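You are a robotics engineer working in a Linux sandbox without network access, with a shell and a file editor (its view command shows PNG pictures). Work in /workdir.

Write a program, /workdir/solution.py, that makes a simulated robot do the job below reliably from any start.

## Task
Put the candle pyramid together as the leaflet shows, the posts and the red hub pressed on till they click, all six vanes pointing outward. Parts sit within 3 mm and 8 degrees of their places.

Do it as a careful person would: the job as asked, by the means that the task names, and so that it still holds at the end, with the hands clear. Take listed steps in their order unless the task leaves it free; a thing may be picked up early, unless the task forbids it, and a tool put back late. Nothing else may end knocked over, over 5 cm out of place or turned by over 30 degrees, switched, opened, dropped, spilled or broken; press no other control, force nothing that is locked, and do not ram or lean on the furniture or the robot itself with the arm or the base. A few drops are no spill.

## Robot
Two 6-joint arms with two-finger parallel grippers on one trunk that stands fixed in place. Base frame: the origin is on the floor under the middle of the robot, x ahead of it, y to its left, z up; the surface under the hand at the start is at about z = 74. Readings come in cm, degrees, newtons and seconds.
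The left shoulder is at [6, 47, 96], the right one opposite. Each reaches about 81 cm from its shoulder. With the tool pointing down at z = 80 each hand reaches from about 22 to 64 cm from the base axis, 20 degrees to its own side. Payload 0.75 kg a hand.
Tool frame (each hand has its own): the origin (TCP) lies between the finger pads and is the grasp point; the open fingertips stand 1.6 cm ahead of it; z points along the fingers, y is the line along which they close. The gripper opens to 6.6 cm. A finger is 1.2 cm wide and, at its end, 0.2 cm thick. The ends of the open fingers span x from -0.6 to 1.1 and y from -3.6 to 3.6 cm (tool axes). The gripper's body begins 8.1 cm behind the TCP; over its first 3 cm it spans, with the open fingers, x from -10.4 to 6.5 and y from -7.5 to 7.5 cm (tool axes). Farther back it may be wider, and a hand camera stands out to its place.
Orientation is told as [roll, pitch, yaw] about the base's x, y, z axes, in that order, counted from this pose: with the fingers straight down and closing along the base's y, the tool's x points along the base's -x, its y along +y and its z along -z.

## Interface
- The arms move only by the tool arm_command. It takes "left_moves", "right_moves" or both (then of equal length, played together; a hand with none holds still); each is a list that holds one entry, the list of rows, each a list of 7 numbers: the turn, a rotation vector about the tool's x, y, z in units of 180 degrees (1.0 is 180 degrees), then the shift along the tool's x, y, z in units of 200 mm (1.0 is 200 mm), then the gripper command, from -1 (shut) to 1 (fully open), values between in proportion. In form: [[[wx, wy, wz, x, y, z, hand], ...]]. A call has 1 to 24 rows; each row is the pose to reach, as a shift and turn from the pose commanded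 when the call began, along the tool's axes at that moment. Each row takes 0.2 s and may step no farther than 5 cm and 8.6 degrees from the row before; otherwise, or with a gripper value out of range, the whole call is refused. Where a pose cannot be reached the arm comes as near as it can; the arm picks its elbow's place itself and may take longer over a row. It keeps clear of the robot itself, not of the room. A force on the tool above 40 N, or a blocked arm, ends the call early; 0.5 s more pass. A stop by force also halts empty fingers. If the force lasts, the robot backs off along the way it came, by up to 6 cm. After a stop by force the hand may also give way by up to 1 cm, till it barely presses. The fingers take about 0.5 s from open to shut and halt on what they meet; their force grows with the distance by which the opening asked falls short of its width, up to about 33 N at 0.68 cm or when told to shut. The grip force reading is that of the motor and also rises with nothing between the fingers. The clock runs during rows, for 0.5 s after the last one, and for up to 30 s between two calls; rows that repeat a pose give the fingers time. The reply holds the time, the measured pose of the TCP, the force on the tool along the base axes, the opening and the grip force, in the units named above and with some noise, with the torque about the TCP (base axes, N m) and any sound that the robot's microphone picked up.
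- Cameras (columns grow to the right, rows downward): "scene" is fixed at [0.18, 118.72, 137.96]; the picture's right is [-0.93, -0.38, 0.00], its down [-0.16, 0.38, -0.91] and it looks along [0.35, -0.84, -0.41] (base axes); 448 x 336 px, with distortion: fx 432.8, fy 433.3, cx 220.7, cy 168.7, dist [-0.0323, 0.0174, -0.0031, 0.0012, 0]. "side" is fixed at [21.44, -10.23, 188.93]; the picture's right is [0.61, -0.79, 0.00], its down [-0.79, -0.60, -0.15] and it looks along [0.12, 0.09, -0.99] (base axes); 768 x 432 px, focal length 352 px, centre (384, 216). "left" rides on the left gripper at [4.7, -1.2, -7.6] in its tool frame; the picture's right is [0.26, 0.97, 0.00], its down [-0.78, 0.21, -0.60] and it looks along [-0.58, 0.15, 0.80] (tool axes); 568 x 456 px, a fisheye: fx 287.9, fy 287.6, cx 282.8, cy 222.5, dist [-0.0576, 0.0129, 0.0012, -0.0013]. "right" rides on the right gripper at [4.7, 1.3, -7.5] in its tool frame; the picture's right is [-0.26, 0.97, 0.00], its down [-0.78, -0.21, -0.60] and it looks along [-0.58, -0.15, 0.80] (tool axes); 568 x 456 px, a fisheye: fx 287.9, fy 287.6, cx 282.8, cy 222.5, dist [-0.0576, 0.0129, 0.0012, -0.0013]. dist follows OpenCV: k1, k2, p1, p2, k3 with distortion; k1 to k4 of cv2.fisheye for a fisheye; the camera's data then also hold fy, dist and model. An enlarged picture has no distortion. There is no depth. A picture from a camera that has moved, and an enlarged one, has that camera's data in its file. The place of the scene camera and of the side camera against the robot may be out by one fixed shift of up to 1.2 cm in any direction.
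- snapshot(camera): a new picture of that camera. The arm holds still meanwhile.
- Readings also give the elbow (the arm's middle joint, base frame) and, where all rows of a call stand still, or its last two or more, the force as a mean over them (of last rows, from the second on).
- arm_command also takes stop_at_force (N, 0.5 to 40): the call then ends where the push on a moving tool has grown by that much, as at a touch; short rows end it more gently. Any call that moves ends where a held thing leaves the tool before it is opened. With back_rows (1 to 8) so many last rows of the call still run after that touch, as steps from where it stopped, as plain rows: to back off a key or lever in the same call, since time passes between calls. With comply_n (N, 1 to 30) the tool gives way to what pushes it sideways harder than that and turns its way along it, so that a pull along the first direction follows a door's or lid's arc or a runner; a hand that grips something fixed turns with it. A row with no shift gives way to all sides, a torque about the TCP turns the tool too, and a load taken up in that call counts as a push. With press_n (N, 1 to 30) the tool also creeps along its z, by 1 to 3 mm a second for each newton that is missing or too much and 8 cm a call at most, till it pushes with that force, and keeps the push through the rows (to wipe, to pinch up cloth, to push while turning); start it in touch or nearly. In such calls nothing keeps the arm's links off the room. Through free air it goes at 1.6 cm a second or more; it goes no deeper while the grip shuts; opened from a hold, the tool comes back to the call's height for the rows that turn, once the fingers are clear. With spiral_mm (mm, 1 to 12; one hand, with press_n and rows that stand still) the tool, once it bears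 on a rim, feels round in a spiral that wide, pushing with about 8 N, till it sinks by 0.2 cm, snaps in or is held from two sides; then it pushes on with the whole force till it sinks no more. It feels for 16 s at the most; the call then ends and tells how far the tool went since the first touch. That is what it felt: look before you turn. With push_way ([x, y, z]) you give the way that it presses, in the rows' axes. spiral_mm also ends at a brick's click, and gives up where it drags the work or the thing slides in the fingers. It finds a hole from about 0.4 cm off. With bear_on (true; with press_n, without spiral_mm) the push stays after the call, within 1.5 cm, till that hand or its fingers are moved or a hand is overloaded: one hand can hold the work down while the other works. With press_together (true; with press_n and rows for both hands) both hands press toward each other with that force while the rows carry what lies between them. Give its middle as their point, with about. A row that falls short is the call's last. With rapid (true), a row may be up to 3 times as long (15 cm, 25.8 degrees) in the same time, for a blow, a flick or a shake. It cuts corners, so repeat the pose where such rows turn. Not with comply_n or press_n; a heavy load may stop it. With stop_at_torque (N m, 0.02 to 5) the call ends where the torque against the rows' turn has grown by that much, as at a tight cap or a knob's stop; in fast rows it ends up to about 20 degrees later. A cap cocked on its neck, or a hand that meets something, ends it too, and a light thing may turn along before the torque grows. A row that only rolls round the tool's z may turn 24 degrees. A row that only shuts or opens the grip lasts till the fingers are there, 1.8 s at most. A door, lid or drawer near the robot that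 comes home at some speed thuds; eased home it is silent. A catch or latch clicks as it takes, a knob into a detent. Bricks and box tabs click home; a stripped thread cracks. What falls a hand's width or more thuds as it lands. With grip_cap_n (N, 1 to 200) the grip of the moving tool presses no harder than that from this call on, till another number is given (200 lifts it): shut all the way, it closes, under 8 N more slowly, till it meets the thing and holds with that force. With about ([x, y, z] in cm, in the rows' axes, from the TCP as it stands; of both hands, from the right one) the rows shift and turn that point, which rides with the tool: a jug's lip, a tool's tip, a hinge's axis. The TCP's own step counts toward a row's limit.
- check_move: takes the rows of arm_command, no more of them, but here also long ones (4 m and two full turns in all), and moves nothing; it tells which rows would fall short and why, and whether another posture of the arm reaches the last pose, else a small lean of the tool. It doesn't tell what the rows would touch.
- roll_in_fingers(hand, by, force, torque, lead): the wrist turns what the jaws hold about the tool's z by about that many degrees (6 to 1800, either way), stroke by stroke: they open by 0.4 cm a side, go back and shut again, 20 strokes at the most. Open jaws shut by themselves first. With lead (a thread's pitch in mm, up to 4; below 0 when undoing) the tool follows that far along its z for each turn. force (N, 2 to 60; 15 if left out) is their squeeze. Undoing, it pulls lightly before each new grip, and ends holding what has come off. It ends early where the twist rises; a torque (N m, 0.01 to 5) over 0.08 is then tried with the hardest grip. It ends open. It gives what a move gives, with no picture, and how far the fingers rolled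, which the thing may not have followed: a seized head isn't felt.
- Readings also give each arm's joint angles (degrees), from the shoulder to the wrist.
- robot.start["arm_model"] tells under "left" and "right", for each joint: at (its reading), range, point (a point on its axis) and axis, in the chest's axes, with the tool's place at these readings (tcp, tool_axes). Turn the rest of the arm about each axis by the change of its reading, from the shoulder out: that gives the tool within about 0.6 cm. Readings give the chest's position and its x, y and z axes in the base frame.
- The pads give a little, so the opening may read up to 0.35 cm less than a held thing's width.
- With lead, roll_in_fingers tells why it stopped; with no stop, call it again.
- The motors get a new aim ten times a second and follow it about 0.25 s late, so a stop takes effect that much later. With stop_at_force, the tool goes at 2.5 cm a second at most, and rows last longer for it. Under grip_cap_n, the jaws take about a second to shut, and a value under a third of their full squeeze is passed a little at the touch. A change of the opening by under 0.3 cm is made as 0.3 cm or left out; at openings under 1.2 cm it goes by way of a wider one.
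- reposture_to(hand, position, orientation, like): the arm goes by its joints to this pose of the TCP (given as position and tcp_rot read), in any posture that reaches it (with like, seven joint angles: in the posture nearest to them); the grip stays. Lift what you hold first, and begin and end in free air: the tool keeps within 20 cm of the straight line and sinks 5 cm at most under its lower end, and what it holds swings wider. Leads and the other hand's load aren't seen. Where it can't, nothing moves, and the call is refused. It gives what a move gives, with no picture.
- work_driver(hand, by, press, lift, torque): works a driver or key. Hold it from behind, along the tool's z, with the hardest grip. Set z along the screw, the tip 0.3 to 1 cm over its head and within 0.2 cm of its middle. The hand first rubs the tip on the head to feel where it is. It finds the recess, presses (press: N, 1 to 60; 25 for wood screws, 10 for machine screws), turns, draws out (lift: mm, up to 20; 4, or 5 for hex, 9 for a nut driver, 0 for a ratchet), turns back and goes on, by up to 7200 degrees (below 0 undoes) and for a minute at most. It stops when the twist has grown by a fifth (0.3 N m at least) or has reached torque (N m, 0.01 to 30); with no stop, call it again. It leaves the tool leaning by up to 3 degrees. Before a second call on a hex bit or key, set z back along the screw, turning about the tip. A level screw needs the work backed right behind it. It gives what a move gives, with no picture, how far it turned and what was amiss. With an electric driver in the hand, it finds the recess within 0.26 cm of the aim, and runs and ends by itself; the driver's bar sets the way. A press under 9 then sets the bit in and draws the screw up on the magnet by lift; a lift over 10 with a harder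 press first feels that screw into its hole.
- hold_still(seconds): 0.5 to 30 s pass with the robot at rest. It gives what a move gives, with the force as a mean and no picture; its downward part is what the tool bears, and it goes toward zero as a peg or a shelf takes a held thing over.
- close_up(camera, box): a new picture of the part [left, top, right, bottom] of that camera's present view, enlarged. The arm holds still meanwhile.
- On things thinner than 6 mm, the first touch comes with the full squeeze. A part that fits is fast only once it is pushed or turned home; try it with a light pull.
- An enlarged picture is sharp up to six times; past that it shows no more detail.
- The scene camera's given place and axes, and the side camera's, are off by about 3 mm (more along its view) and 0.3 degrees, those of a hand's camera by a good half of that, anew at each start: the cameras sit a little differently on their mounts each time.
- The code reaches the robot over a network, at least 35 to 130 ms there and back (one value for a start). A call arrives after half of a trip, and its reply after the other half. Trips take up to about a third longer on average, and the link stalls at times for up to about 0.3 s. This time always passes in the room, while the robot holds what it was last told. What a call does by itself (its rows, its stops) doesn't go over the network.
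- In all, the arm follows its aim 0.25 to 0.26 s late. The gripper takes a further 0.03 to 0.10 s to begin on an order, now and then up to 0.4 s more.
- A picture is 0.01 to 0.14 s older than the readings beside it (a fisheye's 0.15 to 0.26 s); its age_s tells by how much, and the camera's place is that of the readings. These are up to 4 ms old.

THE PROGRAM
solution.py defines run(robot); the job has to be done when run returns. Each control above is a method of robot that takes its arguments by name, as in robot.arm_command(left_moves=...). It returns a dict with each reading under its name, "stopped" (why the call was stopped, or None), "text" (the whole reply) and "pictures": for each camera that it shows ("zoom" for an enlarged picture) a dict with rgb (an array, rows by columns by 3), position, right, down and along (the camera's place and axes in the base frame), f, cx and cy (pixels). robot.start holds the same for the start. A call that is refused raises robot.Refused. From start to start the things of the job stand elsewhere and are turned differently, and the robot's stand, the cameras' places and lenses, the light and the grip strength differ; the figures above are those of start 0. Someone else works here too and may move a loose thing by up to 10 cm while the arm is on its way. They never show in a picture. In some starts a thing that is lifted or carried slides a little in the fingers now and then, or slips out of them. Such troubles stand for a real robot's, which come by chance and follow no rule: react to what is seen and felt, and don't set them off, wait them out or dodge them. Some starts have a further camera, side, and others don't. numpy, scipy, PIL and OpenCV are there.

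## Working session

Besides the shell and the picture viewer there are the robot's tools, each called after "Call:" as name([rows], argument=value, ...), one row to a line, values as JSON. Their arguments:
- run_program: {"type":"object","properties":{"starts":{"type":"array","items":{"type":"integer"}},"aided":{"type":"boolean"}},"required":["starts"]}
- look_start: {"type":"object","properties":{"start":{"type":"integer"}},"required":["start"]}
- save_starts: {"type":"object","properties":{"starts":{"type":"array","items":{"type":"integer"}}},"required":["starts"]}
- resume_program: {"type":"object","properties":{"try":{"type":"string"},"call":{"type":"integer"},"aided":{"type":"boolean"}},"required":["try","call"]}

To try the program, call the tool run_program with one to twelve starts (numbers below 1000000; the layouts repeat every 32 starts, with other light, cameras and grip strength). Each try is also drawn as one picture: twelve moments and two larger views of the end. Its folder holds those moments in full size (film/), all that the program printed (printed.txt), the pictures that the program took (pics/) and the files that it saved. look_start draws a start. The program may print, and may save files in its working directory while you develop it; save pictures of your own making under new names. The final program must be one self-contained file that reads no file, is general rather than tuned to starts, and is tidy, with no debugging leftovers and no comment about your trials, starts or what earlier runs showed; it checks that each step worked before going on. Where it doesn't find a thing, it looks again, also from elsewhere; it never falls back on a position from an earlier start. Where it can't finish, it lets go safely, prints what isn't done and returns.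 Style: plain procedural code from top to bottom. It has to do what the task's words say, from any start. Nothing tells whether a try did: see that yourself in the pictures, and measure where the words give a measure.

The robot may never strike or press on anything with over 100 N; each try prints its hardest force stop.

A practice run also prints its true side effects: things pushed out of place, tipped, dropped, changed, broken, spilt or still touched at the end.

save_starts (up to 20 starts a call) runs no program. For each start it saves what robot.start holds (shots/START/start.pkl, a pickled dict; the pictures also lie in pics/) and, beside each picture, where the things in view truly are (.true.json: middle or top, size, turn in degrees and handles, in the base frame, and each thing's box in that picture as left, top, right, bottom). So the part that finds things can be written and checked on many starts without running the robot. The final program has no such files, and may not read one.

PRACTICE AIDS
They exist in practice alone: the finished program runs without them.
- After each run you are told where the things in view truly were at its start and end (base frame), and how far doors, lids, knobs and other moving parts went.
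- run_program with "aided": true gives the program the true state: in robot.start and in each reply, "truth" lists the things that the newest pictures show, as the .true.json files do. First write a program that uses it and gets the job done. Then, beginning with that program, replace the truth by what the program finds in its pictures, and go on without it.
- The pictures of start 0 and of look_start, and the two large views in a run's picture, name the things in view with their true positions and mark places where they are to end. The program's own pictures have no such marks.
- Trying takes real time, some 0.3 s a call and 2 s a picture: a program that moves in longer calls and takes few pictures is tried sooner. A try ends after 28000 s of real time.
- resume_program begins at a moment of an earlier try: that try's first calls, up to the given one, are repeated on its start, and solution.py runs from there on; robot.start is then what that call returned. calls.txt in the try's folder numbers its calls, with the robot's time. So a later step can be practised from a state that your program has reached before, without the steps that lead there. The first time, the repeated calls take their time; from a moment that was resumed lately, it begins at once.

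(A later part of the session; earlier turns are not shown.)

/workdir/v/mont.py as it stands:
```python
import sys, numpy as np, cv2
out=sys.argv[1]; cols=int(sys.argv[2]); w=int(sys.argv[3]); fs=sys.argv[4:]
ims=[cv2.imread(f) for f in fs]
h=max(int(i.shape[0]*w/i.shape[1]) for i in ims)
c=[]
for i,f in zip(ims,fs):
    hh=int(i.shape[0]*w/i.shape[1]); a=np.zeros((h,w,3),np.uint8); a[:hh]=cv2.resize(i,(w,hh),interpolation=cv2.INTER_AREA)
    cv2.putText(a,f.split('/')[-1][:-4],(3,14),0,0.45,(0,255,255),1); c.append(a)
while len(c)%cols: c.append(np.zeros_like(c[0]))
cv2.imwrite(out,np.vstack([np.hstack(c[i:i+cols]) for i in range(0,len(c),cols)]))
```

```bash
cd /workdir && cat src/d_parts.py src/h_plan.py src/h2_ways.py
```

```text
# ------------------------------------------------------------------- the kit
# Each part's origin lies on the face with which it sits on the part below; z points up.

TABLE_HEIGHT, BASE_TOP = 74.0, 2.4
POST_HEIGHT, DISC_TOP, SHAFT_RING, HUB_TOP = 13.45, 1.6, 17.2, 1.4
PITCH = spin(31.5 * EX)


def pin(length):
    return [(0, -length), (0.15, -length), (0.3, 0.25 - length), (0.3, 0)]


def base_shape():
    cup = joined(turned([(1.65, 0), (1.65, 0.21), (1.065, 0.21), (1.065, 1.5), (0.7, 1.5)], "brass", (3,)),
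                 round_hole(0.7, 1.5))
    disc = turned([(0, -1.82), (10.86, -1.82), (10.98, -1.7), (10.98, -0.12), (10.86, 0), (0, 0)], "brown")
    return joined(disc, around(round_hole(0.358, 0), 7.2, 3), around(cup, 8.8, 3, 60),
                  turned([(1.2, 0), (1.2, 0.4), (0, 0.4)], "brass"), round_hole(0.342, 0.4))


def turntable_shape():
    ring, top = SHAFT_RING, 18.3
    return joined(turned(pin(1.4) + [(1.38, 0), (1.38, 0.4)], "brass"),
                  turned([(1.38, 0.4), (4.9, 0.4), (5, 0.5), (5, 1.5), (4.9, DISC_TOP), (0, DISC_TOP)], "white"),
                  around(round_hole(0.33, DISC_TOP), 3.3, 3),
                  turned([(0.79, DISC_TOP), (0.79, 4.55), (0.245, 4.55)], "wood", (1,)),
                  turned([(0.245, 4.55), (0.245, ring - 0.2)], "steel"),
                  turned([(0.245, ring - 0.2), (0.38, ring - 0.2), (0.38, ring), (0.245, ring)], "brass"),
                  turned([(0.245, ring), (0.245, top - 0.25), (0.13, top), (0, top)], "steel"))


def tree_shape():
    return joined(turned(pin(1.0) + [(0.75, 0), (0.75, 0.8)], "wood"),
                  turned([(0.75, 0.8), (1.34, 0.8), (1.34, 1.1), (0.93, 2.45), (1.14, 2.45), (1.14, 2.7), (0.7, 4.0),
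                          (0.85, 4.0), (0.85, 4.2), (0.1, 5.8), (0, 5.8)], "green"))


def post_shape():
    half = pin(1.34) + [(0.9, 0), (0.9, 1.85), (0.59, 2.5), (0.78, 3.63)]
    bands = [circle(0.92, z + 0.115 * side, (1, 0), (0, side), "red", 2) for z in (0.965, POST_HEIGHT - 0.965) for side in (-1, 1)]
    return joined(turned(half + [(r, POST_HEIGHT - z) for r, z in half[::-1]], "wood", (4, 11)), shape(bands))


def crown_shape():
    rim = [(0, -1.33), (7.87, -1.11), (8.38, -0.6), (8.38, 0.6), (7.87, 1.11), (0, 1.33)]
    limb = joined(slab(rim, 0, 1.0, "brown"), placed(round_hole(0.34, 1.0), frame(7.2 * EX)))
    return joined(around(limb, 0, 3), turned([(1.25, 1.0), (1.25, 2.6), (0, 2.6)], "brown", (1,)), round_hole(0.52, 2.6))


def hub_shape():
    return joined(turned([(0, 0), (4.18, 0), (4.3, 0.12), (4.3, 1.28), (4.18, HUB_TOP), (0, HUB_TOP)], "red", (3,)),
                  around(square_hole(0.71, HUB_TOP), 3.2, 6),
                  turned([(1.09, HUB_TOP), (1.09, 2.98), (0.35, 3.55), (0.65, 3.95), (0.08, 4.52), (0, 4.52)], "brass"))


def head_shape():
    """A vane without its blade."""
    return joined(slab(oblong(0.66, 0.66), -1.2, 0, "wood", 0.05), slab(oblong(1.13, 1.13), 0, 1.96, "wood", 0.12))


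def vane_shape():
    half = [(1.2, 0.69), (7.64, 2.12), (8.16, 1.9), (8.38, 1.39)]
    blade = slab([(x, -y) for x, y in half] + half[::-1], -0.1, 0.1, "wood")
    stem = placed(turned([(0.32, 0.57), (0.32, 1.83), (0, 1.83)], "wood"), spin(90 * EY))
    return joined(head_shape(), placed(joined(blade, stem), frame(1.18 * EZ) @ PITCH))


def candle_shape():
    return turned([(0, 0), (0.58, 0), (0.675, 0.1), (0.675, 6.6), (0.15, 7.3), (0, 7.3)], "red")


def leaflet_shape():
    """The leaning board with its stand; the origin is the middle of its lower edge."""
    stand = block([(x, y, z) for y in (-12, 12) for x, z in ((2, 0), (LEAF[0], LEAF[1] - 2), (28, 0))], "white")
    board = block([(x + dx, y, z) for y in (-21, 21) for x, z in ((0, 0.3), LEAF) for dx in (0, 0.3)], "white")
    return shape([board.edges], [], np.concatenate([board.pieces, stand.pieces]), board.corners + stand.corners)


LEAF = (14.6, 26.0)
SHAPES = {"base": base_shape(), "turntable": turntable_shape(), "tree": tree_shape(), "post": post_shape(),
          "crown": crown_shape(), "hub": hub_shape(), "vane": vane_shape(), "candle": candle_shape(),
          "vane head": head_shape(), "leaflet": leaflet_shape(), "wide rack": slab(oblong(16.4, 3), 0, 1.7, "rack"),
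          "long rack": joined(slab(oblong(18.9, 2.2), 0, 1.8, "rack"), *[placed(square_hole(0.71, 1.8), frame(x * EX)) for x in (-7, 0, 7)])}
MIDDLES = {"base": ORIGIN, "turntable": 3 * EZ, "tree": 2.4 * EZ, "post": 6.7 * EZ, "crown": EZ, "hub": EZ,
           "vane": np.array([3.0, 0, 1.1]), "candle": 3.6 * EZ, "vane head": 0.6 * EZ, "leaflet": 2 * EX + 3 * EZ,
           "wide rack": EZ, "long rack": EZ}


def ring(radius, z, count, first=0.0):
    return [spin((first + 360 * k / count) * EZ) @ frame([radius, 0, z]) for k in range(count)]


# In the leaflet's order: the part by which the seats are found, the seats on it, and how deep a part goes in.
STEPS = {
    "turntable": Record(parent="base", seats=ring(0, 0.4, 1), depth=1.4),
    "tree": Record(parent="turntable", seats=ring(3.3, DISC_TOP, 3), depth=1.0),
    "post": Record(parent="base", seats=ring(7.2, 0, 3), depth=1.33),
    "crown": Record(parent="base", seats=ring(0, POST_HEIGHT, 1), depth=1.35),
    "hub": Record(parent="base", seats=ring(0, 0.4 + SHAFT_RING, 1), depth=1.1),
    "vane": Record(parent="hub", seats=ring(3.2, HUB_TOP, 6), depth=1.2),
    "candle": Record(parent="base", seats=ring(8.8, 0.21, 3, 60), depth=1.29),
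}


def first_of(world, kind):
    return next((part for part in world.parts if part.kind == kind), None)


def carrier_of(world, kind):
    return first_of(world, STEPS[kind].parent)


def is_loose(part):
    return part.kind != "base" and not part.parent and not part.holder


def hangs(part):
    """Whether a vane's blade hangs down into the gap beside the mat."""
    return part.kind == "vane" and is_loose(part) and part.pose[2, 0] < -0.9 and part.pose[2, 3] < TABLE_HEIGHT + 3


def is_seated(part):
    return part is not None and (part.kind == "base" or part.parent is not None)


def riders(world, carrier):
    """All parts that sit on the carrier, directly or not."""
    return [rider for part in world.parts if part.parent is carrier for rider in [part] + riders(world, part)]


def free_seats(world, kind):
    taken = [part.seat[:3, 3] for part in world.parts if part.kind == kind and part.parent]
    return [seat for seat in STEPS[kind].seats if all(norm(seat[:3, 3] - spot) > 1 for spot in taken)]


# ------------------------------------------------------------ choosing grasps

def pinches(point, closing, toward, leans, width, cost=0.0, depth=0.0, final=True):
    """Grasps on a point that lies depth ahead of the TCP, leaning about the closing line.

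    pose is the tool in the part's frame as it comes, shut as it holds; a final grasp can put the part in."""
    grasps = []
    for lean in leans:
        z = turn(lean * np.asarray(closing)) @ toward
        for y in (closing, -closing):
            x = np.cross(y, z)
            T = frame(point - depth * z - 0.1 * x, np.stack([x, y, z], 1))
            grasps.append(Record(pose=T, shut=T, width=width, cost=cost + 0.8 * (x[2] > 0.2), final=final))
            grasps[-1].plain = grasps[-1]
    return grasps


def askew(grasps, point, angles, axis=EX):
    """The grasps, and the same turned about an axis of the part, or with None about the tool's x.

    The fingers set the part right as they shut."""
    return grasps + [Record(**{**vars(g), "cost": g.cost + 0.2 + (a / 35) ** 2, "width": g.width + abs(a) / 35,
                               "pose": nudged(g.pose, np.r_[a * (g.pose[:3, 0] if axis is None else axis), ORIGIN], point)})
                     for g in grasps for a in angles]


def upright_pinches(spots, leans, angles=()):
    """Grasps across a round part; from the side they may be askew by the angles, for when it lies."""
    grasps = []
    for height, width, cost, depth in spots:
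        for lean in leans:
            plain = pinches(height * EZ, EY, -EZ, [lean], width, cost + height * np.sin(np.radians(lean)) ** 2 / 8, depth)
            grasps += askew(plain, height * EZ, angles if depth and 40 < lean < 140 else ())
    return grasps


def vane_pinches():
    """On the head's sides, for putting it in; on the peg, the head's length or the blade, for picking it up."""
    head, peg, middle = 1.05 * EZ, -0.55 * EZ, 0.38 * EZ
    sideways = [*range(30, 151, 15), *range(-150, -29, 15)]
    grasps = askew(pinches(head, EY, -EZ, range(-60, 61, 15), 1.2, 0, 0.8), head, (-25, -13, 13, 25))
    grasps += askew(pinches(peg, EX, EZ, range(-135, 136, 15), 0.66, 1.0, 1.3, False), peg, (-30, -15, 15, 30), EZ)
    grasps += askew(pinches(middle, EZ, EX, sideways, 3.2, 1.5, 1.3, False), middle, (-14, 14))
    grasps += askew(pinches(1.18 * EZ, EX, -EZ, range(-45, 46, 15), 1.13, 2.5, 2.05, False), 1.6 * EZ, (-26, -13, 13, 26), None)
    across, normal = PITCH[:3, 1], PITCH[:3, 2]
    for along, out in ((4.8, 0.4), (6.8, 1.0)):
        for sign in (1, -1):
            point = along * EX + 1.18 * EZ - sign * out * across
            grasps += askew(pinches(point, normal, sign * across, sign * np.arange(-60, 81, 20), 0.25, 0.3, 0.6, False),
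                            point, (-45, -33, -18, 18, 33, 45))
    for along, width in ((4.5, 3.1), (7.3, 4.2)):
        grasps += pinches(along * EX + 1.18 * EZ, across, normal, np.add(sideways, 90), width, 2.0, 1.1, False)
    return grasps


LEANS, SKEWS = (0, 15, 25, 35, 45, 55, 65, 75, 85, 95, 110, 130, 150, 180), (-32, -17, 17, 32)
GRASPS = {
    "turntable": upright_pinches([(13.5, 0.5, 0, 0), (10, 0.5, 0.2, 0), (3.6, 1.6, 1, 0.8)], LEANS),
    "tree": upright_pinches([(2.6, 2.3, 0, 0.8), (2.7, 2.3, 2.5, 0), (4.1, 1.7, 8, 0.7)], LEANS, SKEWS),
    "post": upright_pinches([(9.3, 1.6, 0, 0), (6.5, 1.6, 0, 0), (12.4, 1.8, 0.6, 0), (4.3, 1.6, 0.5, 0),
                             (9.3, 1.6, 1, 1.0), (4.3, 1.6, 1.2, 1.0), (12.4, 1.8, 1.4, 0.9)], LEANS, SKEWS),
    "crown": [g for along in (3.3, 5) for g in pinches(along * EX + 0.55 * EZ, EY, -EZ, range(-180, 180, 10), 2.4, 0, 1.3)],
    "hub": upright_pinches([(2.35, 2.2, 0, 0.9)], LEANS[:7])
    + askew(pinches(3.3 * EY + 0.7 * EZ, EZ, -EY, (-40, 0, 40), 1.4, 1, 0.6, False), 3.3 * EY + 0.7 * EZ, (-20, 20)),
    "vane": vane_pinches(),
    "candle": upright_pinches([(5.3, 1.35, 0, 0), (5.5, 1.35, 0.7, 1.1), (2.2, 1.35, 1.2, 1.1)], LEANS, SKEWS),
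}
BLADE_SPOT = np.array([3.8, 0, 1.18])
HANDLES = {"turntable": upright_pinches([(13.5, 0.5, 0, 0), (10, 0.5, 0.2, 0)], LEANS[:9]),
           "hub": askew(pinches(BLADE_SPOT, EY, -EZ, range(-60, 76, 15), 2.9, 0, 0.2), BLADE_SPOT, (-20, 20)),
           "base": upright_pinches([(1.05, 2.1, 0, 1.2)], LEANS[:7])}
SPINS = {"base": 15, "turntable": 15, "tree": 15, "post": 15, "crown": 120, "hub": 15, "vane": 360, "candle": 10}
HOVER = {"turntable": 2.4, "tree": 2.0, "post": 2.4, "crown": 6.3, "hub": 2.2, "vane": 2.2, "candle": 2.5}
CLICKING = ("post", "hub")
BACK = 5.0


def spins(kind):
    return np.array([spin(a * EZ) for a in range(0, 360, SPINS[kind])])


def open_span(width, room=2.0):
    return min(max(width + room, 0), FULL_OPENING)


def backed(T, distance):
    return shifted(T, -distance * T[:3, 2])


def stance_cost(room, arm, q, span, rise):
    """What it costs in nearness to things and to full stretch to come in along the fingers to q, and to rise from there."""
    T, cost = links(arm.shoulder, q)[2], 0.0
    for pose, wanted in ((T, 0.7), (backed(T, BACK / 2), 1.2), (backed(T, BACK), 1.8), (shifted(T, rise * EZ), 1.2)):
        near = nearest_posture(arm, pose, q)
        if near is None or abs(near - q).max() > 45 or abs(near[4]) < 8 or near[2] < 18:
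            return np.inf
        least = arm_gap(room, arm, near, span)
        if least < 0.03:
            return np.inf
        cost += 1.5 * max(1 - least / wanted, 0) ** 2 + (max(33 - near[2], 0) / 6) ** 2
    return cost


def push_cost(arm, poses):
    """What it costs that a push with a leaning tool twists the soft wrist."""
    lean, out = HAND_LENGTH * poses[:, :2, 2], unit(poses[:, :2, 3] - arm.shoulder[:2])
    return 0.07 * abs((lean * out).sum(1)) + 0.25 * abs((lean * out[:, ::-1] * [1, -1]).sum(1))


def best_stance(room, arm, poses, span, rise, limit=np.inf, pushing=False, shut_to=None):
    """The cheapest of the tool poses, with its posture and cost. The fingers may also have to fit there when shut to a width."""
    q, strain = easiest_postures(arm.shoulder, poses)
    strain = strain + pushing * push_cost(arm, poses)
    best = Record(cost=np.inf)
    for k in np.argsort(strain):
        if strain[k] + 0.05 >= min(best.cost, limit):
            break
        cost = strain[k] + stance_cost(room, arm, q[k], span, rise)
        if cost < best.cost and (shut_to is None or arm_gap(room, arm, q[k], shut_to) > -0.1):
            best = Record(cost=cost, pose=poses[k], q=q[k], index=k)
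    return best


for kind, grasps in GRASPS.items():
    grasps[:] = [g for g in grasps if all(
        gap(hand_solid(round(open_span(g.width, 1.2), 1)), backed(g.pose, back), SOLIDS[kind].cloud) > 0.1
        for back in (0, 1.5, 3))]


# ------------------------------------------------- planning a part's way to its seat

HAND_OVER_COST, SET_DOWN_COST, DRAG_COST = 3.0, 14.0, 14.0
MEETING_SPOTS = np.array([(x, y, z) for x in (31, 38) for y in (-12, 0, 12) for z in (90, 98, 107)], float)
MEETINGS = np.array([frame(MEETING_SPOTS[k % len(MEETING_SPOTS)], R)
                     for k, R in enumerate(Rotation.random(6000, random_state=0).as_matrix())])
RAKES = np.array([frame(ORIGIN, tool_turn(tilt, heading, roll)) @ frame([x, 0, -0.2])
                  for roll, x in ((0, -1.6), (180, 1.3)) for tilt in range(15, 56, 5) for heading in range(-30, 31, 10)])
NO_WAY, BY_THE_TABLE = Record(cost=np.inf), Record(cost=SET_DOWN_COST, by=0)


def new_search(world, kind, seats):
    """What the planning for a kind of part keeps at hand. A setting is a turn of the rotor, with its cost."""
    carrier, middle = carrier_of(world, kind), first_of(world, "base").pose[:3, 3]
    moving = [p for p in world.parts if p.holder or p.kind == kind and is_loose(p) and norm(p.pose[:3, 3] - middle) < 12]
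    spots = np.array([seat @ turned_by for seat in seats for turned_by in spins(kind)])
    search = Record(world=world, kind=kind, spots=spots, settings=[], known={}, least={})
    can_turn = kind == "tree" or kind == "vane" and bool(riders(world, carrier))
    for by in [0] + [30, -30, 60, -60, 90, -90, 120, -120, 150, -150, 180] * can_turn:
        turn_in_mind(carrier, by)
        cost = (1.5 + abs(by) / 60 + world.spoiled.get("swing", 0)) * (by != 0)
        search.settings.append(Record(by=by, cost=cost, room=room_of(world, moving), goals=pose_of(carrier) @ spots))
        turn_in_mind(carrier, -by)
    goals, costs = (np.array([getattr(s, name) for s in search.settings]) for name in ("goals", "cost"))
    for arm in world.arms.values():
        least = {g: (easiest_postures(arm.shoulder, goals @ g.shut)[1].min(1) + costs).min()
                 for g in GRASPS[kind] if g.final and g.plain is g}
        search.least[arm] = np.array([least.get(g.plain, np.inf) for g in GRASPS[kind]])
    return search


def way_in(search, arm, hold, limit):
    """How an arm can put the part into a seat as it holds it, and by how much the rotor has to be turned for that."""
    best, key = NO_WAY, (arm.side, "place")
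    for setting in search.settings if hold.final else []:
        effort = setting.cost + search.world.spoiled.get(key, 0)
        stance = best_stance(setting.room, arm, setting.goals @ hold.shut, open_span(hold.width, 1), HOVER[search.kind],
                             min(best.cost, limit) - effort, search.kind in CLICKING, hold.width)
        if effort + stance.cost < best.cost:
            best = Record(cost=effort + stance.cost, act="place", key=key, by=setting.by, stance=stance,
                          seat=search.spots[stance.index])
    return best


@lru_cache(100000)
def hands_apart(first, second, turned_by):
    """Whether two hands on one part keep clear of each other as one comes and the other goes."""
    second = turned_grasp(second, spin(turned_by * EZ))
    for staying, moving in ((first, second), (second, first)):
        cloud = apply(staying.shut, hand_solid(round(staying.width, 1)).cloud).astype(np.float32)
        hand = hand_solid(round(open_span(moving.width), 1))
        if any(gap(hand, backed(moving.shut, back), cloud) < 0.7 for back in (0, BACK / 2, BACK)):
            return False
    return True


def meeting(search, giver, hold, grasp, limit):
    """The postures of both arms for a hand-over."""
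    taker, room = other_arm(search.world, giver), search.settings[0].room
    poses = MEETINGS @ frame(-MIDDLES[search.kind])
    (giving, first), (taking, second) = (easiest_postures(a.shoulder, poses @ g.shut)
                                         for a, g in ((giver, hold), (taker, grasp)))
    costs = 0.5 * (first + second) + (MEETINGS[:, 2, 3] - 90) / 40
    for k in np.argsort(costs)[:40]:
        if costs[k] >= limit:
            break
        sides = ((giver, giving[k], hold, taker, taking[k]), (taker, taking[k], grasp, giver, giving[k]))
        if all(stance_cost(room, arm, q, FULL_OPENING, 0) == 0
               and arm_gap(Record(cloud=arm_cloud(other, beside, 0), table=0), arm, q, g.width) > 0.3
               for arm, q, g, other, beside in sides):
            if body_gap(room, SOLIDS[search.kind], poses[k]) > 2:
                return Record(cost=costs[k], giving=giving[k], taking=taking[k])
    return NO_WAY


def way_on(search, arm, hold, passes, limit=np.inf):
    """The cheapest way from a hold to a seat, with up to so many hand-overs."""
    best, searched = search.known.get((arm, hold, passes), (NO_WAY, -np.inf))
    if best.cost < searched or limit <= searched:
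        return best
    best, other = way_on(search, arm, hold, 0, limit) if passes else way_in(search, arm, hold, limit), other_arm(search.world, arm)
    if passes:
        grasps, turns = GRASPS[search.kind], range(0, 360, max(45, SPINS[search.kind]))
        least = np.minimum(search.least[other], HAND_OVER_COST + search.least[arm].min() if passes > 1 else np.inf)
        facing = np.array([g.shut[:3, 2] for g in grasps]) @ np.transpose([hold.shut[:3, 2] @ turn(a * EZ) for a in turns])
        costs = [g.cost + search.world.spoiled.get((other.side, g), 0) if g.plain is g else np.inf for g in grasps]
        efforts = HAND_OVER_COST + np.array(costs)[:, None] + 0.4 * facing
        bounds = efforts + least[:, None]
        for k, t in zip(*np.unravel_index(np.argsort(bounds, None), bounds.shape)):
            allowed = min(best.cost - 0.5, limit, 18)
            if bounds[k, t] >= allowed:
                break
            if hands_apart(hold, grasps[k], turns[t]):
                rest = way_on(search, other, grasps[k], passes - 1, allowed - efforts[k, t])
                if efforts[k, t] + rest.cost < allowed:
                    grasp = turned_grasp(grasps[k], spin(turns[t] * EZ))
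                    place = meeting(search, arm, hold, grasp, allowed - efforts[k, t] - rest.cost)
                    if place.cost < np.inf:
                        best = Record(cost=efforts[k, t] + rest.cost + place.cost, act="pass", key=(other.side, grasps[k]),
                                      by=rest.by, grasp=grasp, meeting=place)
    search.known[arm, hold, passes] = best, limit
    return best


def turned_grasp(grasp, turned_by):
    return Record(**{**vars(grasp), "pose": turned_by @ grasp.pose, "shut": turned_by @ grasp.shut})


def pick_options(search, part):
    """The grasps on a loose part, each with the least that its whole way can cost.

    Where room is short, a grasp may be taken with a narrower opening or a little higher.
    A part that is stuck in its seat has to be drawn out as it was put in; one in a rack may jam if it is taken askew."""
    world, options = search.world, []
    grasps = [g for g in GRASPS[part.kind] if g.plain is g or not (part.kind in ROUND and stands(part.pose))]
    stuck = norm(search.settings[0].goals[:, :3, 3] - part.pose[:3, 3], axis=1).min() < STEPS[part.kind].depth
    room = room_of(world, [part])
    room.table = min(room.table, np.inf if hangs(part) else corners_of(part)[:, 2].min()) - 0.05
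    poses = part.pose @ spins(part.kind) @ np.array([g.pose for g in grasps])[:, None]
    for arm in world.arms.values():
        passed = HAND_OVER_COST + min(search.least[other_arm(world, arm)].min(), HAND_OVER_COST + search.least[arm].min())
        passed = min(passed, SET_DOWN_COST)
        strains = easiest_postures(arm.shoulder, poses)[1].min(1)
        onward = dict(zip(GRASPS[part.kind], np.minimum(search.least[arm], passed)))
        for grasp, tools, strain, least in zip(grasps, poses, strains, map(onward.get, grasps)):
            low, jams = tools[:, 2, 3].min() < room.table + 4, stands(part.pose) and grasp.plain is not grasp
            variants = [(0, 0), (0.9, 0)] + [(0, 0.3), (0.9, 0.3), (0.5, 0.6)] * int(low)
            for narrower, higher in variants if grasp.final or not stuck else []:
                effort = grasp.cost + world.spoiled.get((part, arm.side, grasp), 0) + 1.5 * narrower + 3 * higher + 9 * jams
                options.append(Record(bound=effort + strain + least, effort=effort, least=least, part=part, room=room, arm=arm,
                                      grasp=grasp, width=grasp.width - narrower, tools=tools, higher=higher))
    return options


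def way_up(search, parts):
    """The cheapest way for one of the loose parts; it begins with picking it up.

    From a tight spot, a part may have to be set down in the open to be taken in another way."""
    best = NO_WAY
    for o in sorted((option for part in parts for option in pick_options(search, part)), key=lambda option: option.bound):
        allowed = best.cost - 0.3 - o.effort
        if o.bound - o.effort >= allowed:
            break
        stance = best_stance(o.room, o.arm, frame(o.higher * EZ) @ o.tools, open_span(o.width), 3, allowed - o.least)
        if stance.cost + o.least < allowed:
            rest = way_on(search, o.arm, o.grasp.plain, 2, min(allowed - stance.cost, SET_DOWN_COST))
            rest = rest if rest.cost < SET_DOWN_COST else BY_THE_TABLE
            if stance.cost + rest.cost < allowed:
                grasp = turned_grasp(o.grasp, spins(search.kind)[stance.index])
                grasp.width = o.width
                best = Record(cost=o.effort + stance.cost + rest.cost, act="pick", key=(o.part, o.arm.side, o.grasp), by=rest.by,
                              part=o.part, arm=o.arm, grasp=grasp, stance=stance)
    return best


def way_nearer(world, part):
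    """How the shut fingers, laid over a lying part, can rake it toward a shoulder or into the open.

    At the limit of reach that is surer than a poor grasp; elsewhere it is the last resort."""
    body, room, best = SOLIDS[part.kind], room_of(world, [part]), NO_WAY
    spot, cloud = apply(part.pose, EZ if part.kind == "vane" else MIDDLES[part.kind]), apply(part.pose, body.cloud)
    spot[2] = cloud[norm((cloud - spot)[:, :2], axis=1) < 0.6, 2].max()
    near, least_gap = cKDTree(room.cloud), min(gap(body, part.pose, room.cloud) - 0.2, 0.1)
    for arm, heading, length in product(free_arms(world, spot), range(0, 360, 15), (3, 5, 7)):
        shift = polar(-length, heading)
        reach, left = (norm((point - arm.shoulder)[:2]) for point in (spot, spot + shift))
        gain = max(reach, 58) - max(left, 58) + np.diff(np.minimum(near.query([spot, spot + shift])[0], 7))[0] / 2
        effort = (DRAG_COST if reach > 68 else 3 * DRAG_COST) - gain / 2 + world.spoiled.get((part, arm), 0)
        if gain > 0.5 and effort < best.cost and spot[0] + shift[0] > world.mat[0][0] + 5 and all(
                gap(body, shifted(part.pose, share * shift), room.cloud) > least_gap for share in (0.5, 1)):
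            stance = best_stance(room, arm, frame(spot, turn(heading * EZ)) @ RAKES, 0, 3, 3 * (best.cost - effort))
            path = effort + stance.cost / 3 < best.cost and straight_path(arm, stance.q, shifted(stance.pose, shift))
            if path and all(arm_gap(room, arm, q, 0) > 0.3 for q in path):
                best = Record(cost=effort + stance.cost / 3, act="drag", key=(part, arm), by=0, part=part, arm=arm,
                              stance=stance, shift=shift)
    return best
```

```bash
cd /workdir/runs/053_start124 && python3 ../../v/mont.py /workdir/v/a.png 4 420 d139_vane.jpg d140_vane.jpg d141_vane.jpg d148_vane.jpg d149_vane.jpg d150_vane.jpg d151_vane.jpg d203_vane.jpg d204_vane.jpg d205_vane.jpg d212_vane.jpg d213_vane.jpg
```

```text
(no output)
```

View /workdir/v/a.png

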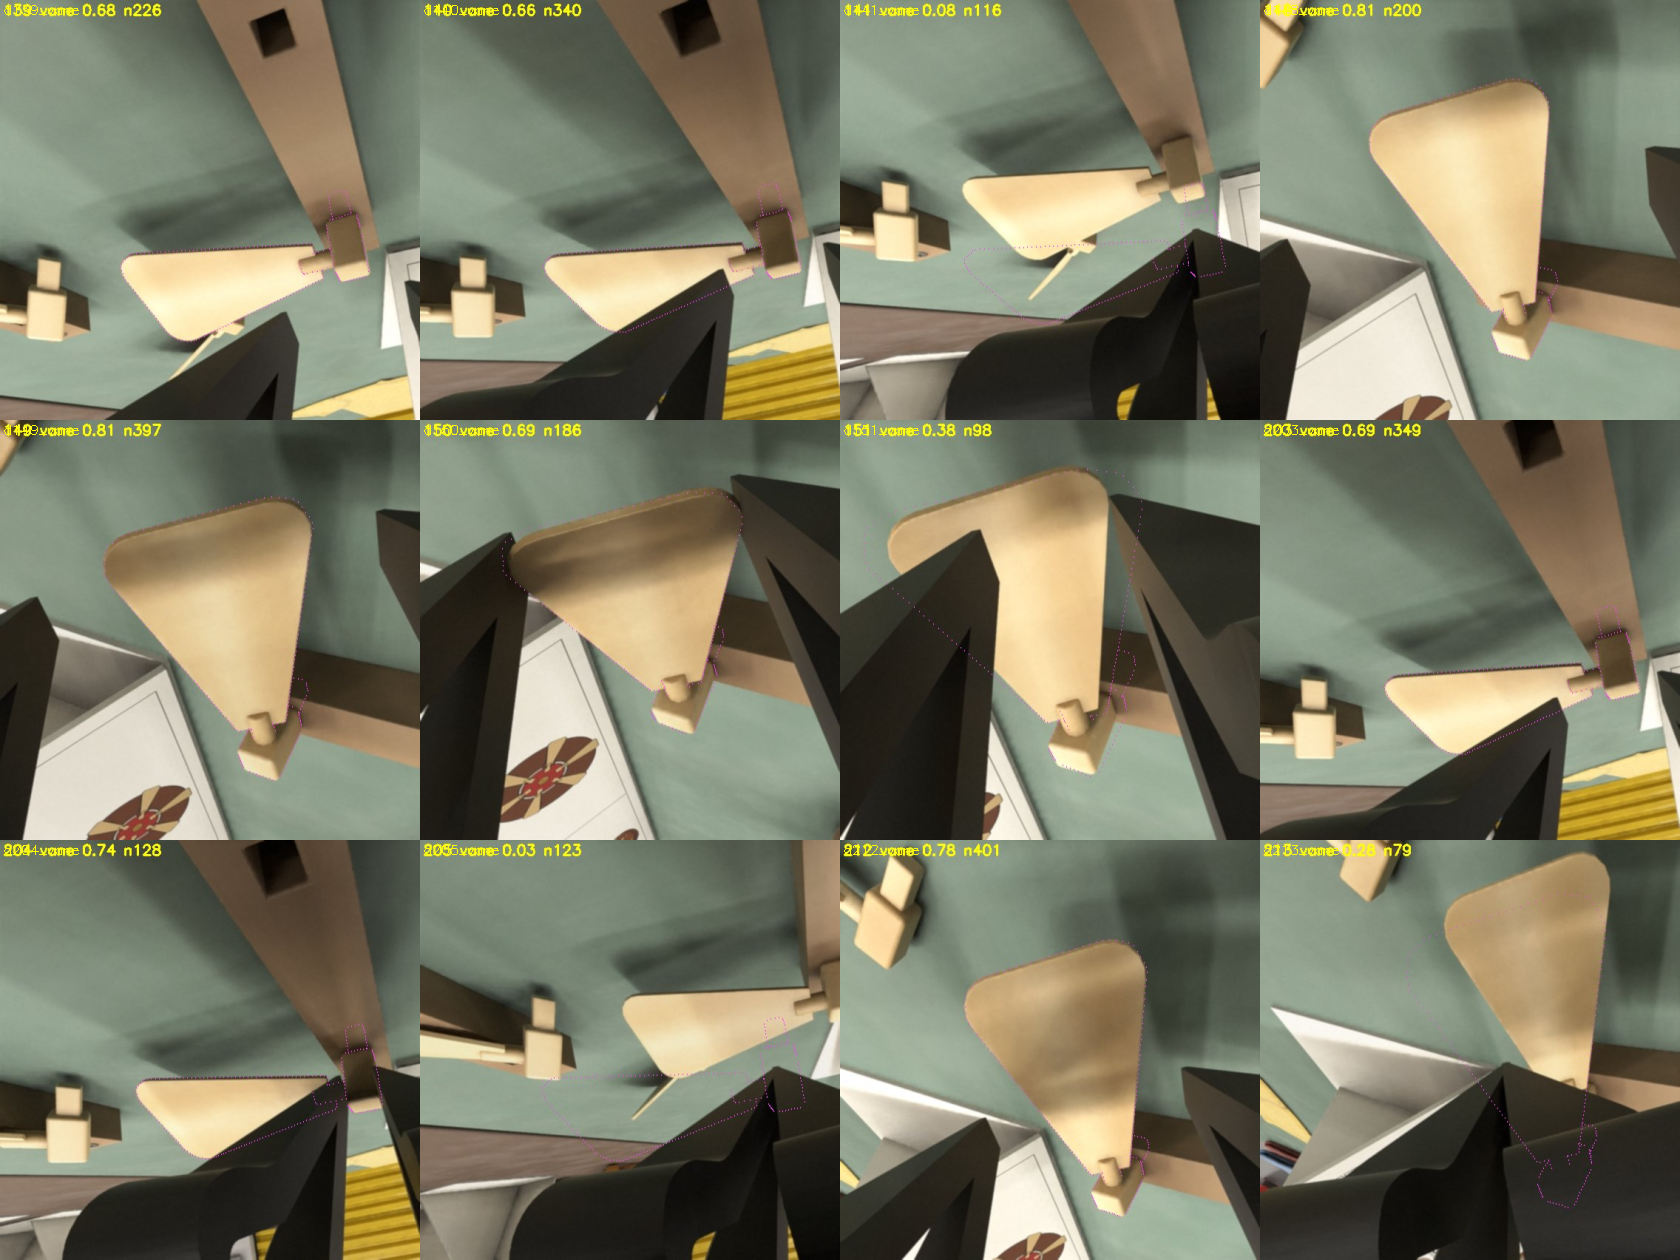

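```bash
cd /workdir && cat > /tmp/rk.py <<'EOF'
import glob,re
for f in sorted(glob.glob('/workdir/runs/0[3-5]*/log.txt')):
    L=open(f).read().split('\n')
    racked=[]
    for l in L:
        m=re.search(r'  : vane \[\s*(\S+)\s+(\S+)\s+(\S+)\s*\] \[\s*(\S+)\s+(\S+)\s+(\S+)\s*\]',l)
        if m and float(m[6])>0.97 and float(m[3])>75.5: racked.append((float(m[1]),float(m[2])))
    for i,l in enumerate(L):
        m=re.search(r'next_way == vane cost (\S+) pick by 0 (\w+) tilt (\d+) w(\S+) at \[\s*(\S+)\s+(\S+)\s*\]',l)
        if m and any(abs(float(m[5])-x)<1.2 and abs(float(m[6])-y)<1.2 for x,y in racked):
            out=[]
            for k in L[i+1:i+16]:
                if 'left the tool' in k and 'follow' in k: out.append('SLIP')
                if 'passed its limit' in k and 'follow' in k: out.append('FORCE')
                if 'fell short' in k: out.append('short')
                if re.search(r'\] pick vane',k): out.append(k.split()[4]+k.split('open')[1].split('clicks')[0])
                if 'settle' in k and not out: st=k.split('->')[1]
                if re.search(r'\] (place|hand_over|swing|look_for)',k): break
            print(f.split('/')[3],l.split()[0],m[2],'tilt',m[3],'w',m[4],m[5],m[6],out,st)
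EOF
python3 /tmp/rk.py; cat src/e_move.py
```

```text
# ------------------------------------------------------------- moving an arm

FULL_OPENING, FULL_GRIP = 6.6, 200
SAG = np.array([0.0, 0.14, 0.16, 0.3, 0.3, 0.0])
BAND = np.array([0.33, 0.7, 0.55, 0.22, 0.2, 0.33])
CREEP = np.array([0.1, 0.05, 0.18, 0.35, 0.3, 0.2])
COMPLIANCE = np.array([1.33, 0.216, 0.252, 5.5, 1.54, 5.5])
PLAY = np.array([0.0, 0.0, 0.0, 3.0, 4.0, 3.0])
SCATTER = np.array([0.06, 0.1, 0.15, 0.12, 0.14, 0.14])


def new_arm(robot, side):
    arm = Record(robot=robot, side=side, shoulder=np.array(robot.start["arm_model"][side]["point"][1])
                 + robot.start["chest position"], lens=robot.start["pictures"][side], offsets=np.zeros(6),
                 signs=np.array([-1, 1, 1, -1, 1, -1]) if side == "left" else np.ones(6),
                 habits=[], anchored=False, reply=None, clicks=0, span=FULL_OPENING, load=None, gains=np.ones(3, np.float32))
    take_reading(arm, robot.start)
    arm.given_mount = inv(arm.read) @ camera_pose(arm.lens)
    arm.mount = arm.given_mount
    arm.rest = easiest_postures(arm.shoulder, frame([28, 1.05 * arm.shoulder[1], 107], DOWN))[0]
    return arm


def camera_pose(picture):
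    u, _, v = np.linalg.svd(np.stack([picture["right"], picture["down"], picture["along"]], 1))
    return frame(picture["position"], u @ v)


def corrected(arm, T, q, offsets):
    """Where the tool truly is when it reads T at the joint angles q."""
    return links(arm.shoulder, q + offsets)[2] @ inv(links(arm.shoulder, q)[2]) @ T


def take_reading(arm, reply):
    side = arm.side
    R = Rotation.from_euler("xyz", reply[side + "_tcp_rot"], degrees=True).as_matrix() @ DOWN
    arm.read = frame(reply[side + "_position"], R)
    arm.joints = np.delete(reply[side + "_joint angles"], 2) * arm.signs
    arm.pose = corrected(arm, arm.read, arm.joints, arm.offsets)
    arm.q = nearest_posture(arm, arm.pose, arm.joints + arm.offsets)
    if arm.q is None or abs(arm.q - arm.joints - arm.offsets).max() > 1:
        arm.q = arm.joints + arm.offsets
    arm.opening, arm.force = reply[side + "_opening"], np.array(reply[side + "_force"])
    if reply is not arm.reply:
        listen(arm, reply)
    arm.reply = reply


def listen(arm, reply):
    """Counts the parts that are heard to click in, less those that are heard to come out."""
    heard = " ".join(line for line in reply.get("text", "").splitlines() if line.startswith("heard"))
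    arm.clicks += heard.count("snap") - heard.count("pop")


def nearest_posture(arm, T, like):
    reaching = [q for q in postures(arm.shoulder, T) if np.isfinite(q[0])]
    return min(reaching, key=lambda q: abs(q - like).max(), default=None)


def torques(arm, q, point, force):
    """The joint torques (N m) of a force at a point of the hand."""
    return np.degrees(force @ jacobian(arm, q, point)[:3]) / 100


def sag(arm, q):
    """How far the arm's weight turns each joint past its command."""
    elbow, wrist, T, _ = links(arm.shoulder, q)
    weight = torques(arm, q, apply(T, [-1, 0, -12]), -9 * EZ)
    weight[:3] += torques(arm, q, (elbow + wrist) / 2, -7 * EZ)[:3]
    weight[:2] += torques(arm, q, (arm.shoulder + elbow) / 2, -8 * EZ)[:2]
    return SAG * weight


def settled(q, target, band):
    """Where joints with friction come to rest."""
    q = np.clip(q, target - band, target + band)
    return q + CREEP * (target - q)


def frictions(arm, q, count=30):
    """Likely values of each joint's further sag and dead band near a posture, from the latest moves."""
    draws = np.random.default_rng(0).normal(size=(2, 1500, 1))
    extra, band = 0.35 * draws[0] * np.ones(6), BAND * np.exp(0.25 * draws[1])
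    doubt = np.zeros_like(extra)
    for age, (before, target, after) in enumerate(arm.habits[:-15:-1]):
        spread_ = SCATTER ** 2 * (1 + 0.35 * age) + (0.012 * norm(after - q)) ** 2
        doubt += 2.5 * np.log1p((settled(before, target + extra, band) - after) ** 2 / spread_ / 4)
    shares = np.cumsum(np.exp(doubt.min(0) - doubt), 0)
    picks = np.stack([np.searchsorted(s, (np.arange(count) + 0.5) / count * s[-1]) for s in shares.T], 1)
    return np.take_along_axis(extra, picks, 0), np.take_along_axis(band, picks, 0)


def note_habit(arm, before):
    """Notes where a free move came to rest. Farther off than friction explains, the commanded pose is not what it seems."""
    target = arm.aim + arm.offsets + sag(arm, arm.q)
    arm.anchored &= abs(target - arm.q).max() < 2.4
    if arm.anchored:
        arm.habits.append((before, target, arm.q))


def grip_value(span):
    return float(np.clip(2 * span / FULL_OPENING - 1, -1, 1))


def command(arm, control, **arguments):
    """Calls a control that moves the arm, and takes its readings. Returns why it did not get there, or None."""
    try:
        take_reading(arm, control(**arguments))
    except arm.robot.Refused as refusal:
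        return f"refused: {refusal}"
    return arm.reply["stopped"] or ("cut short" if "out of reach" in arm.reply["text"] else None)


def anchor(arm, q=None):
    """Gives the arm a command in absolute terms, so that the commanded pose is known. Returns why it stopped, or None."""
    q = arm.q if q is None else q
    aim = q - arm.offsets - sag(arm, q)
    T = links(arm.shoulder, aim)[2]
    angles = Rotation.from_matrix(T[:3, :3] @ DOWN).as_euler("xyz", degrees=True)
    stop = command(arm, arm.robot.reposture_to, hand=arm.side, position=T[:3, 3].tolist(), orientation=angles.tolist(),
                   like=np.insert(aim * arm.signs, 2, 0.0).tolist())
    arm.aim, arm.anchored = arm.q - arm.offsets - sag(arm, arm.q) if stop else aim, not stop
    return stop


def send(arm, aims, span=None, **options):
    """Plays commanded joint angles, one row each. Returns why it stopped, or None."""
    arm.span = arm.span if span is None else span
    while aims:
        back, rows = inv(links(arm.shoulder, arm.aim)[2]), []
        for aim in aims[:24]:
            step = back @ links(arm.shoulder, aim)[2]
            row = np.r_[turn_of(step) / 180, step[:3, 3] / 20]
            if rows and norm(row[:3] - rows[-1][:3]) * 180 > 8.5:
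                break
            rows.append([*row.tolist(), grip_value(arm.span)])
        stop = command(arm, arm.robot.arm_command, **{arm.side + "_moves": [rows]}, **options)
        arm.aim, aims = aims[len(rows) - 1], aims[len(rows):]
        if stop:
            arm.anchored = False
            return stop
    return None


def spread(arm, aims, pace):
    """The commands with rows put in between, so that no row goes farther than the pace."""
    rows, last = [], arm.aim
    for aim in aims:
        shares = np.linspace(0, 1, int(abs(aim - last).max() / 3) + 2)
        poses = [links(arm.shoulder, last + share * (aim - last))[2] for share in shares]
        lengths = np.cumsum([0] + [max(norm(B[:3, 3] - A[:3, 3]) / pace, norm(turn_of(inv(A) @ B)) / 7.6,
                                       abs(aim - last).max() * shares[1] / 10, 1e-9)
                                   for A, B in zip(poses, poses[1:])])
        marks = np.linspace(0, lengths[-1], int(lengths[-1]) + 2)[1:]
        rows += [last + share * (aim - last) for share in np.interp(marks, lengths, shares)]
        last = aim
    return rows


def follow(arm, path, pace=3.5, rest=2, span=None, free=True):
    """Moves through true joint angles, allowing for sag and friction."""
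    if not arm.anchored:
        anchor(arm)
    extra, band = (values.mean(0) for values in frictions(arm, path[-1]))
    drag, aims = band * (1 - CREEP), []
    pull = np.clip((arm.aim + arm.offsets + sag(arm, arm.q) + extra - arm.q) / drag, -1, 1)
    before = arm.q
    for last, q in zip([arm.q, *path], path):
        before = np.where((q - last) * pull < 0, last, before)
        pull = np.where(abs(q - last) > 0.04, np.sign(q - last), pull)
        aims.append(q - arm.offsets - sag(arm, q) - extra + pull * drag)
    rows = spread(arm, aims, pace)
    stop = send(arm, rows + rows[-1:] * rest, span)
    short = inv(arm.pose) @ links(arm.shoulder, path[-1])[2]
    if stop == "cut short" and norm(short[:3, 3]) < 1 and norm(turn_of(short)) < 4:
        return None
    if stop or norm(short[:3, 3]) > 3 or norm(turn_of(short)) > 9 or abs(arm.q - path[-1]).max() > 30:
        arm.anchored = False
        return stop or "fell short"
    if free and rest:
        note_habit(arm, before)
    return None


def jacobian(arm, q, point):
    """The shift of a point of the hand and the hand's turn for a degree of each joint."""
    elbow, wrist, _, axes = links(arm.shoulder, q)
    levers = point - np.array([arm.shoulder, arm.shoulder, elbow, wrist, wrist, wrist])
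    return np.vstack([np.radians(np.cross(axes, levers)).T, axes.T])


def steer(arm, points, shifts, free=True, weights=(1, 1, 0.4)):
    """Shifts points of the hand by a few millimetres, with the command that friction likeliest turns into that.

    For a single point the hand is not turned."""
    if not arm.anchored:
        anchor(arm)
    extra, band = frictions(arm, arm.q)
    commanded, before, freedom = links(arm.shoulder, arm.aim)[2], arm.q, np.repeat([1, len(points) > 1], 3)
    rates, effect = inv(jacobian(arm, arm.aim, commanded[:3, 3])), np.vstack([jacobian(arm, before, p)[:3] for p in points])
    target, wanted = arm.aim + arm.offsets + sag(arm, before) + extra, np.ravel(shifts)
    step, chance = np.linalg.lstsq(effect @ rates * freedom, wanted, rcond=1e-6)[0], np.random.default_rng(1)
    for width in (0.6, 0.35, 0.2, 0.1, 0.04):
        steps = step + np.vstack([np.zeros(6), chance.normal(0, width, (250, 6)) * freedom])
        miss = (settled(before, target + (steps @ rates.T)[:, None], band) - before) @ effect.T - wanted
        costs = ((miss * np.tile(weights, len(points))) ** 2).sum(2).mean(1) / len(points)
        step = steps[np.argmin(costs + steps ** 2 @ np.repeat([0.004, 0.0005], 3))]
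    aim = nearest_posture(arm, nudged(commanded, np.roll(step, 3), commanded[:3, 3]), arm.aim)
    stop = "out of reach" if aim is None else send(arm, [aim] * 3)
    if free and not stop:
        note_habit(arm, before)
    return stop


def push_down(arm, start, point, force, play=0.0, aside=ORIGIN):
    """Pushes down at a point of the hand that rested at the posture start.

    The command takes up so much play in the joints, and is shifted aside by the joints with the least friction."""
    if not arm.anchored:
        anchor(arm)
    extra, band = (values.mean(0) for values in frictions(arm, start))
    load = torques(arm, start, point, -force * EZ)
    given = np.clip((arm.q - start) * np.sign(load), 0, play)
    aim = start - arm.offsets - sag(arm, start) - extra + COMPLIANCE * load + (band + given) * np.tanh(load / 0.3)
    aim[[0, 3, 4]] += np.linalg.pinv(jacobian(arm, start, point)[:2, [0, 3, 4]]) @ aside[:2]
    return send(arm, spread(arm, [aim], 0.5) + [aim] * 2)


def straight_path(arm, start, T, step=1.5):
    """Joint angles along the straight way from the posture start to T, or None."""
    A = links(arm.shoulder, start)[2]
    count = int(max(norm(T[:3, 3] - A[:3, 3]) / step, norm(turn_of(inv(A) @ T)) / (3 * step))) + 1
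    path = [start]
    for k in range(count):
        q = nearest_posture(arm, between(A, T, (k + 1) / count), path[-1])
        if q is None or abs(q - path[-1]).max() > 40:
            return None
        path.append(q)
    return path[1:]


def set_fingers(arm, span, rows, force=FULL_GRIP):
    if not arm.anchored:
        anchor(arm)
    return send(arm, [arm.aim] * rows, span, grip_cap_n=force)


# --------------------------------------------------------------- taking pictures

def fisheye_pixels(lens, local):
    off = np.hypot(local[:, 0], local[:, 1])
    theta = np.arctan2(off, local[:, 2])
    bent = theta * (1 + sum(k * theta ** (2 * n + 2) for n, k in enumerate(lens["dist"])))
    return local[:, :2] * (bent / np.maximum(off, 1e-9))[:, None] * [lens["f"], lens["fy"]] + [lens["cx"], lens["cy"]]


def look(arm, points=None, margin=18):
    """An enlarged picture from the hand's camera that takes in the points."""
    size = np.array(arm.lens["rgb"].shape[1::-1])
    middle, half = np.array([size[0] / 2, 160]), 150
    if points is not None:
        pixels = fisheye_pixels(arm.lens, apply(inv(arm.pose @ arm.mount), np.atleast_2d(points)))
        low, high = (np.clip(p, [70, 0], size - [70, 60]) for p in (pixels.min(0) - margin, pixels.max(0) + margin))
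        middle, half = (low + high) / 2, np.clip((high - low).max() / 2, 40, 165)
    middle = np.clip(middle, half, size - half)
    box = np.r_[middle - half, middle + half].round().astype(int)
    reply = arm.robot.close_up(camera=arm.side, box=box.tolist())
    listen(arm, reply)
    picture = reply["pictures"]["zoom"]
    view = view_of(picture, arm.gains)
    view.arm, view.joints, view.opening = arm, arm.joints, arm.opening
    view.read = camera_pose(picture) @ inv(arm.given_mount)
    locate(view)
    return view


def locate(view):
    view.tool = corrected(view.arm, view.read, view.joints, view.arm.offsets)
    view.pose = view.tool @ view.arm.mountTraceback (most recent call last):
  File "/tmp/rk.py", line 19, in <module>
    print(f.split('/')[3],l.split()[0],m[2],'tilt',m[3],'w',m[4],m[5],m[6],out,st)
                                                                               ^^
NameError: name 'st' is not defined. Did you mean: 'set'?
```

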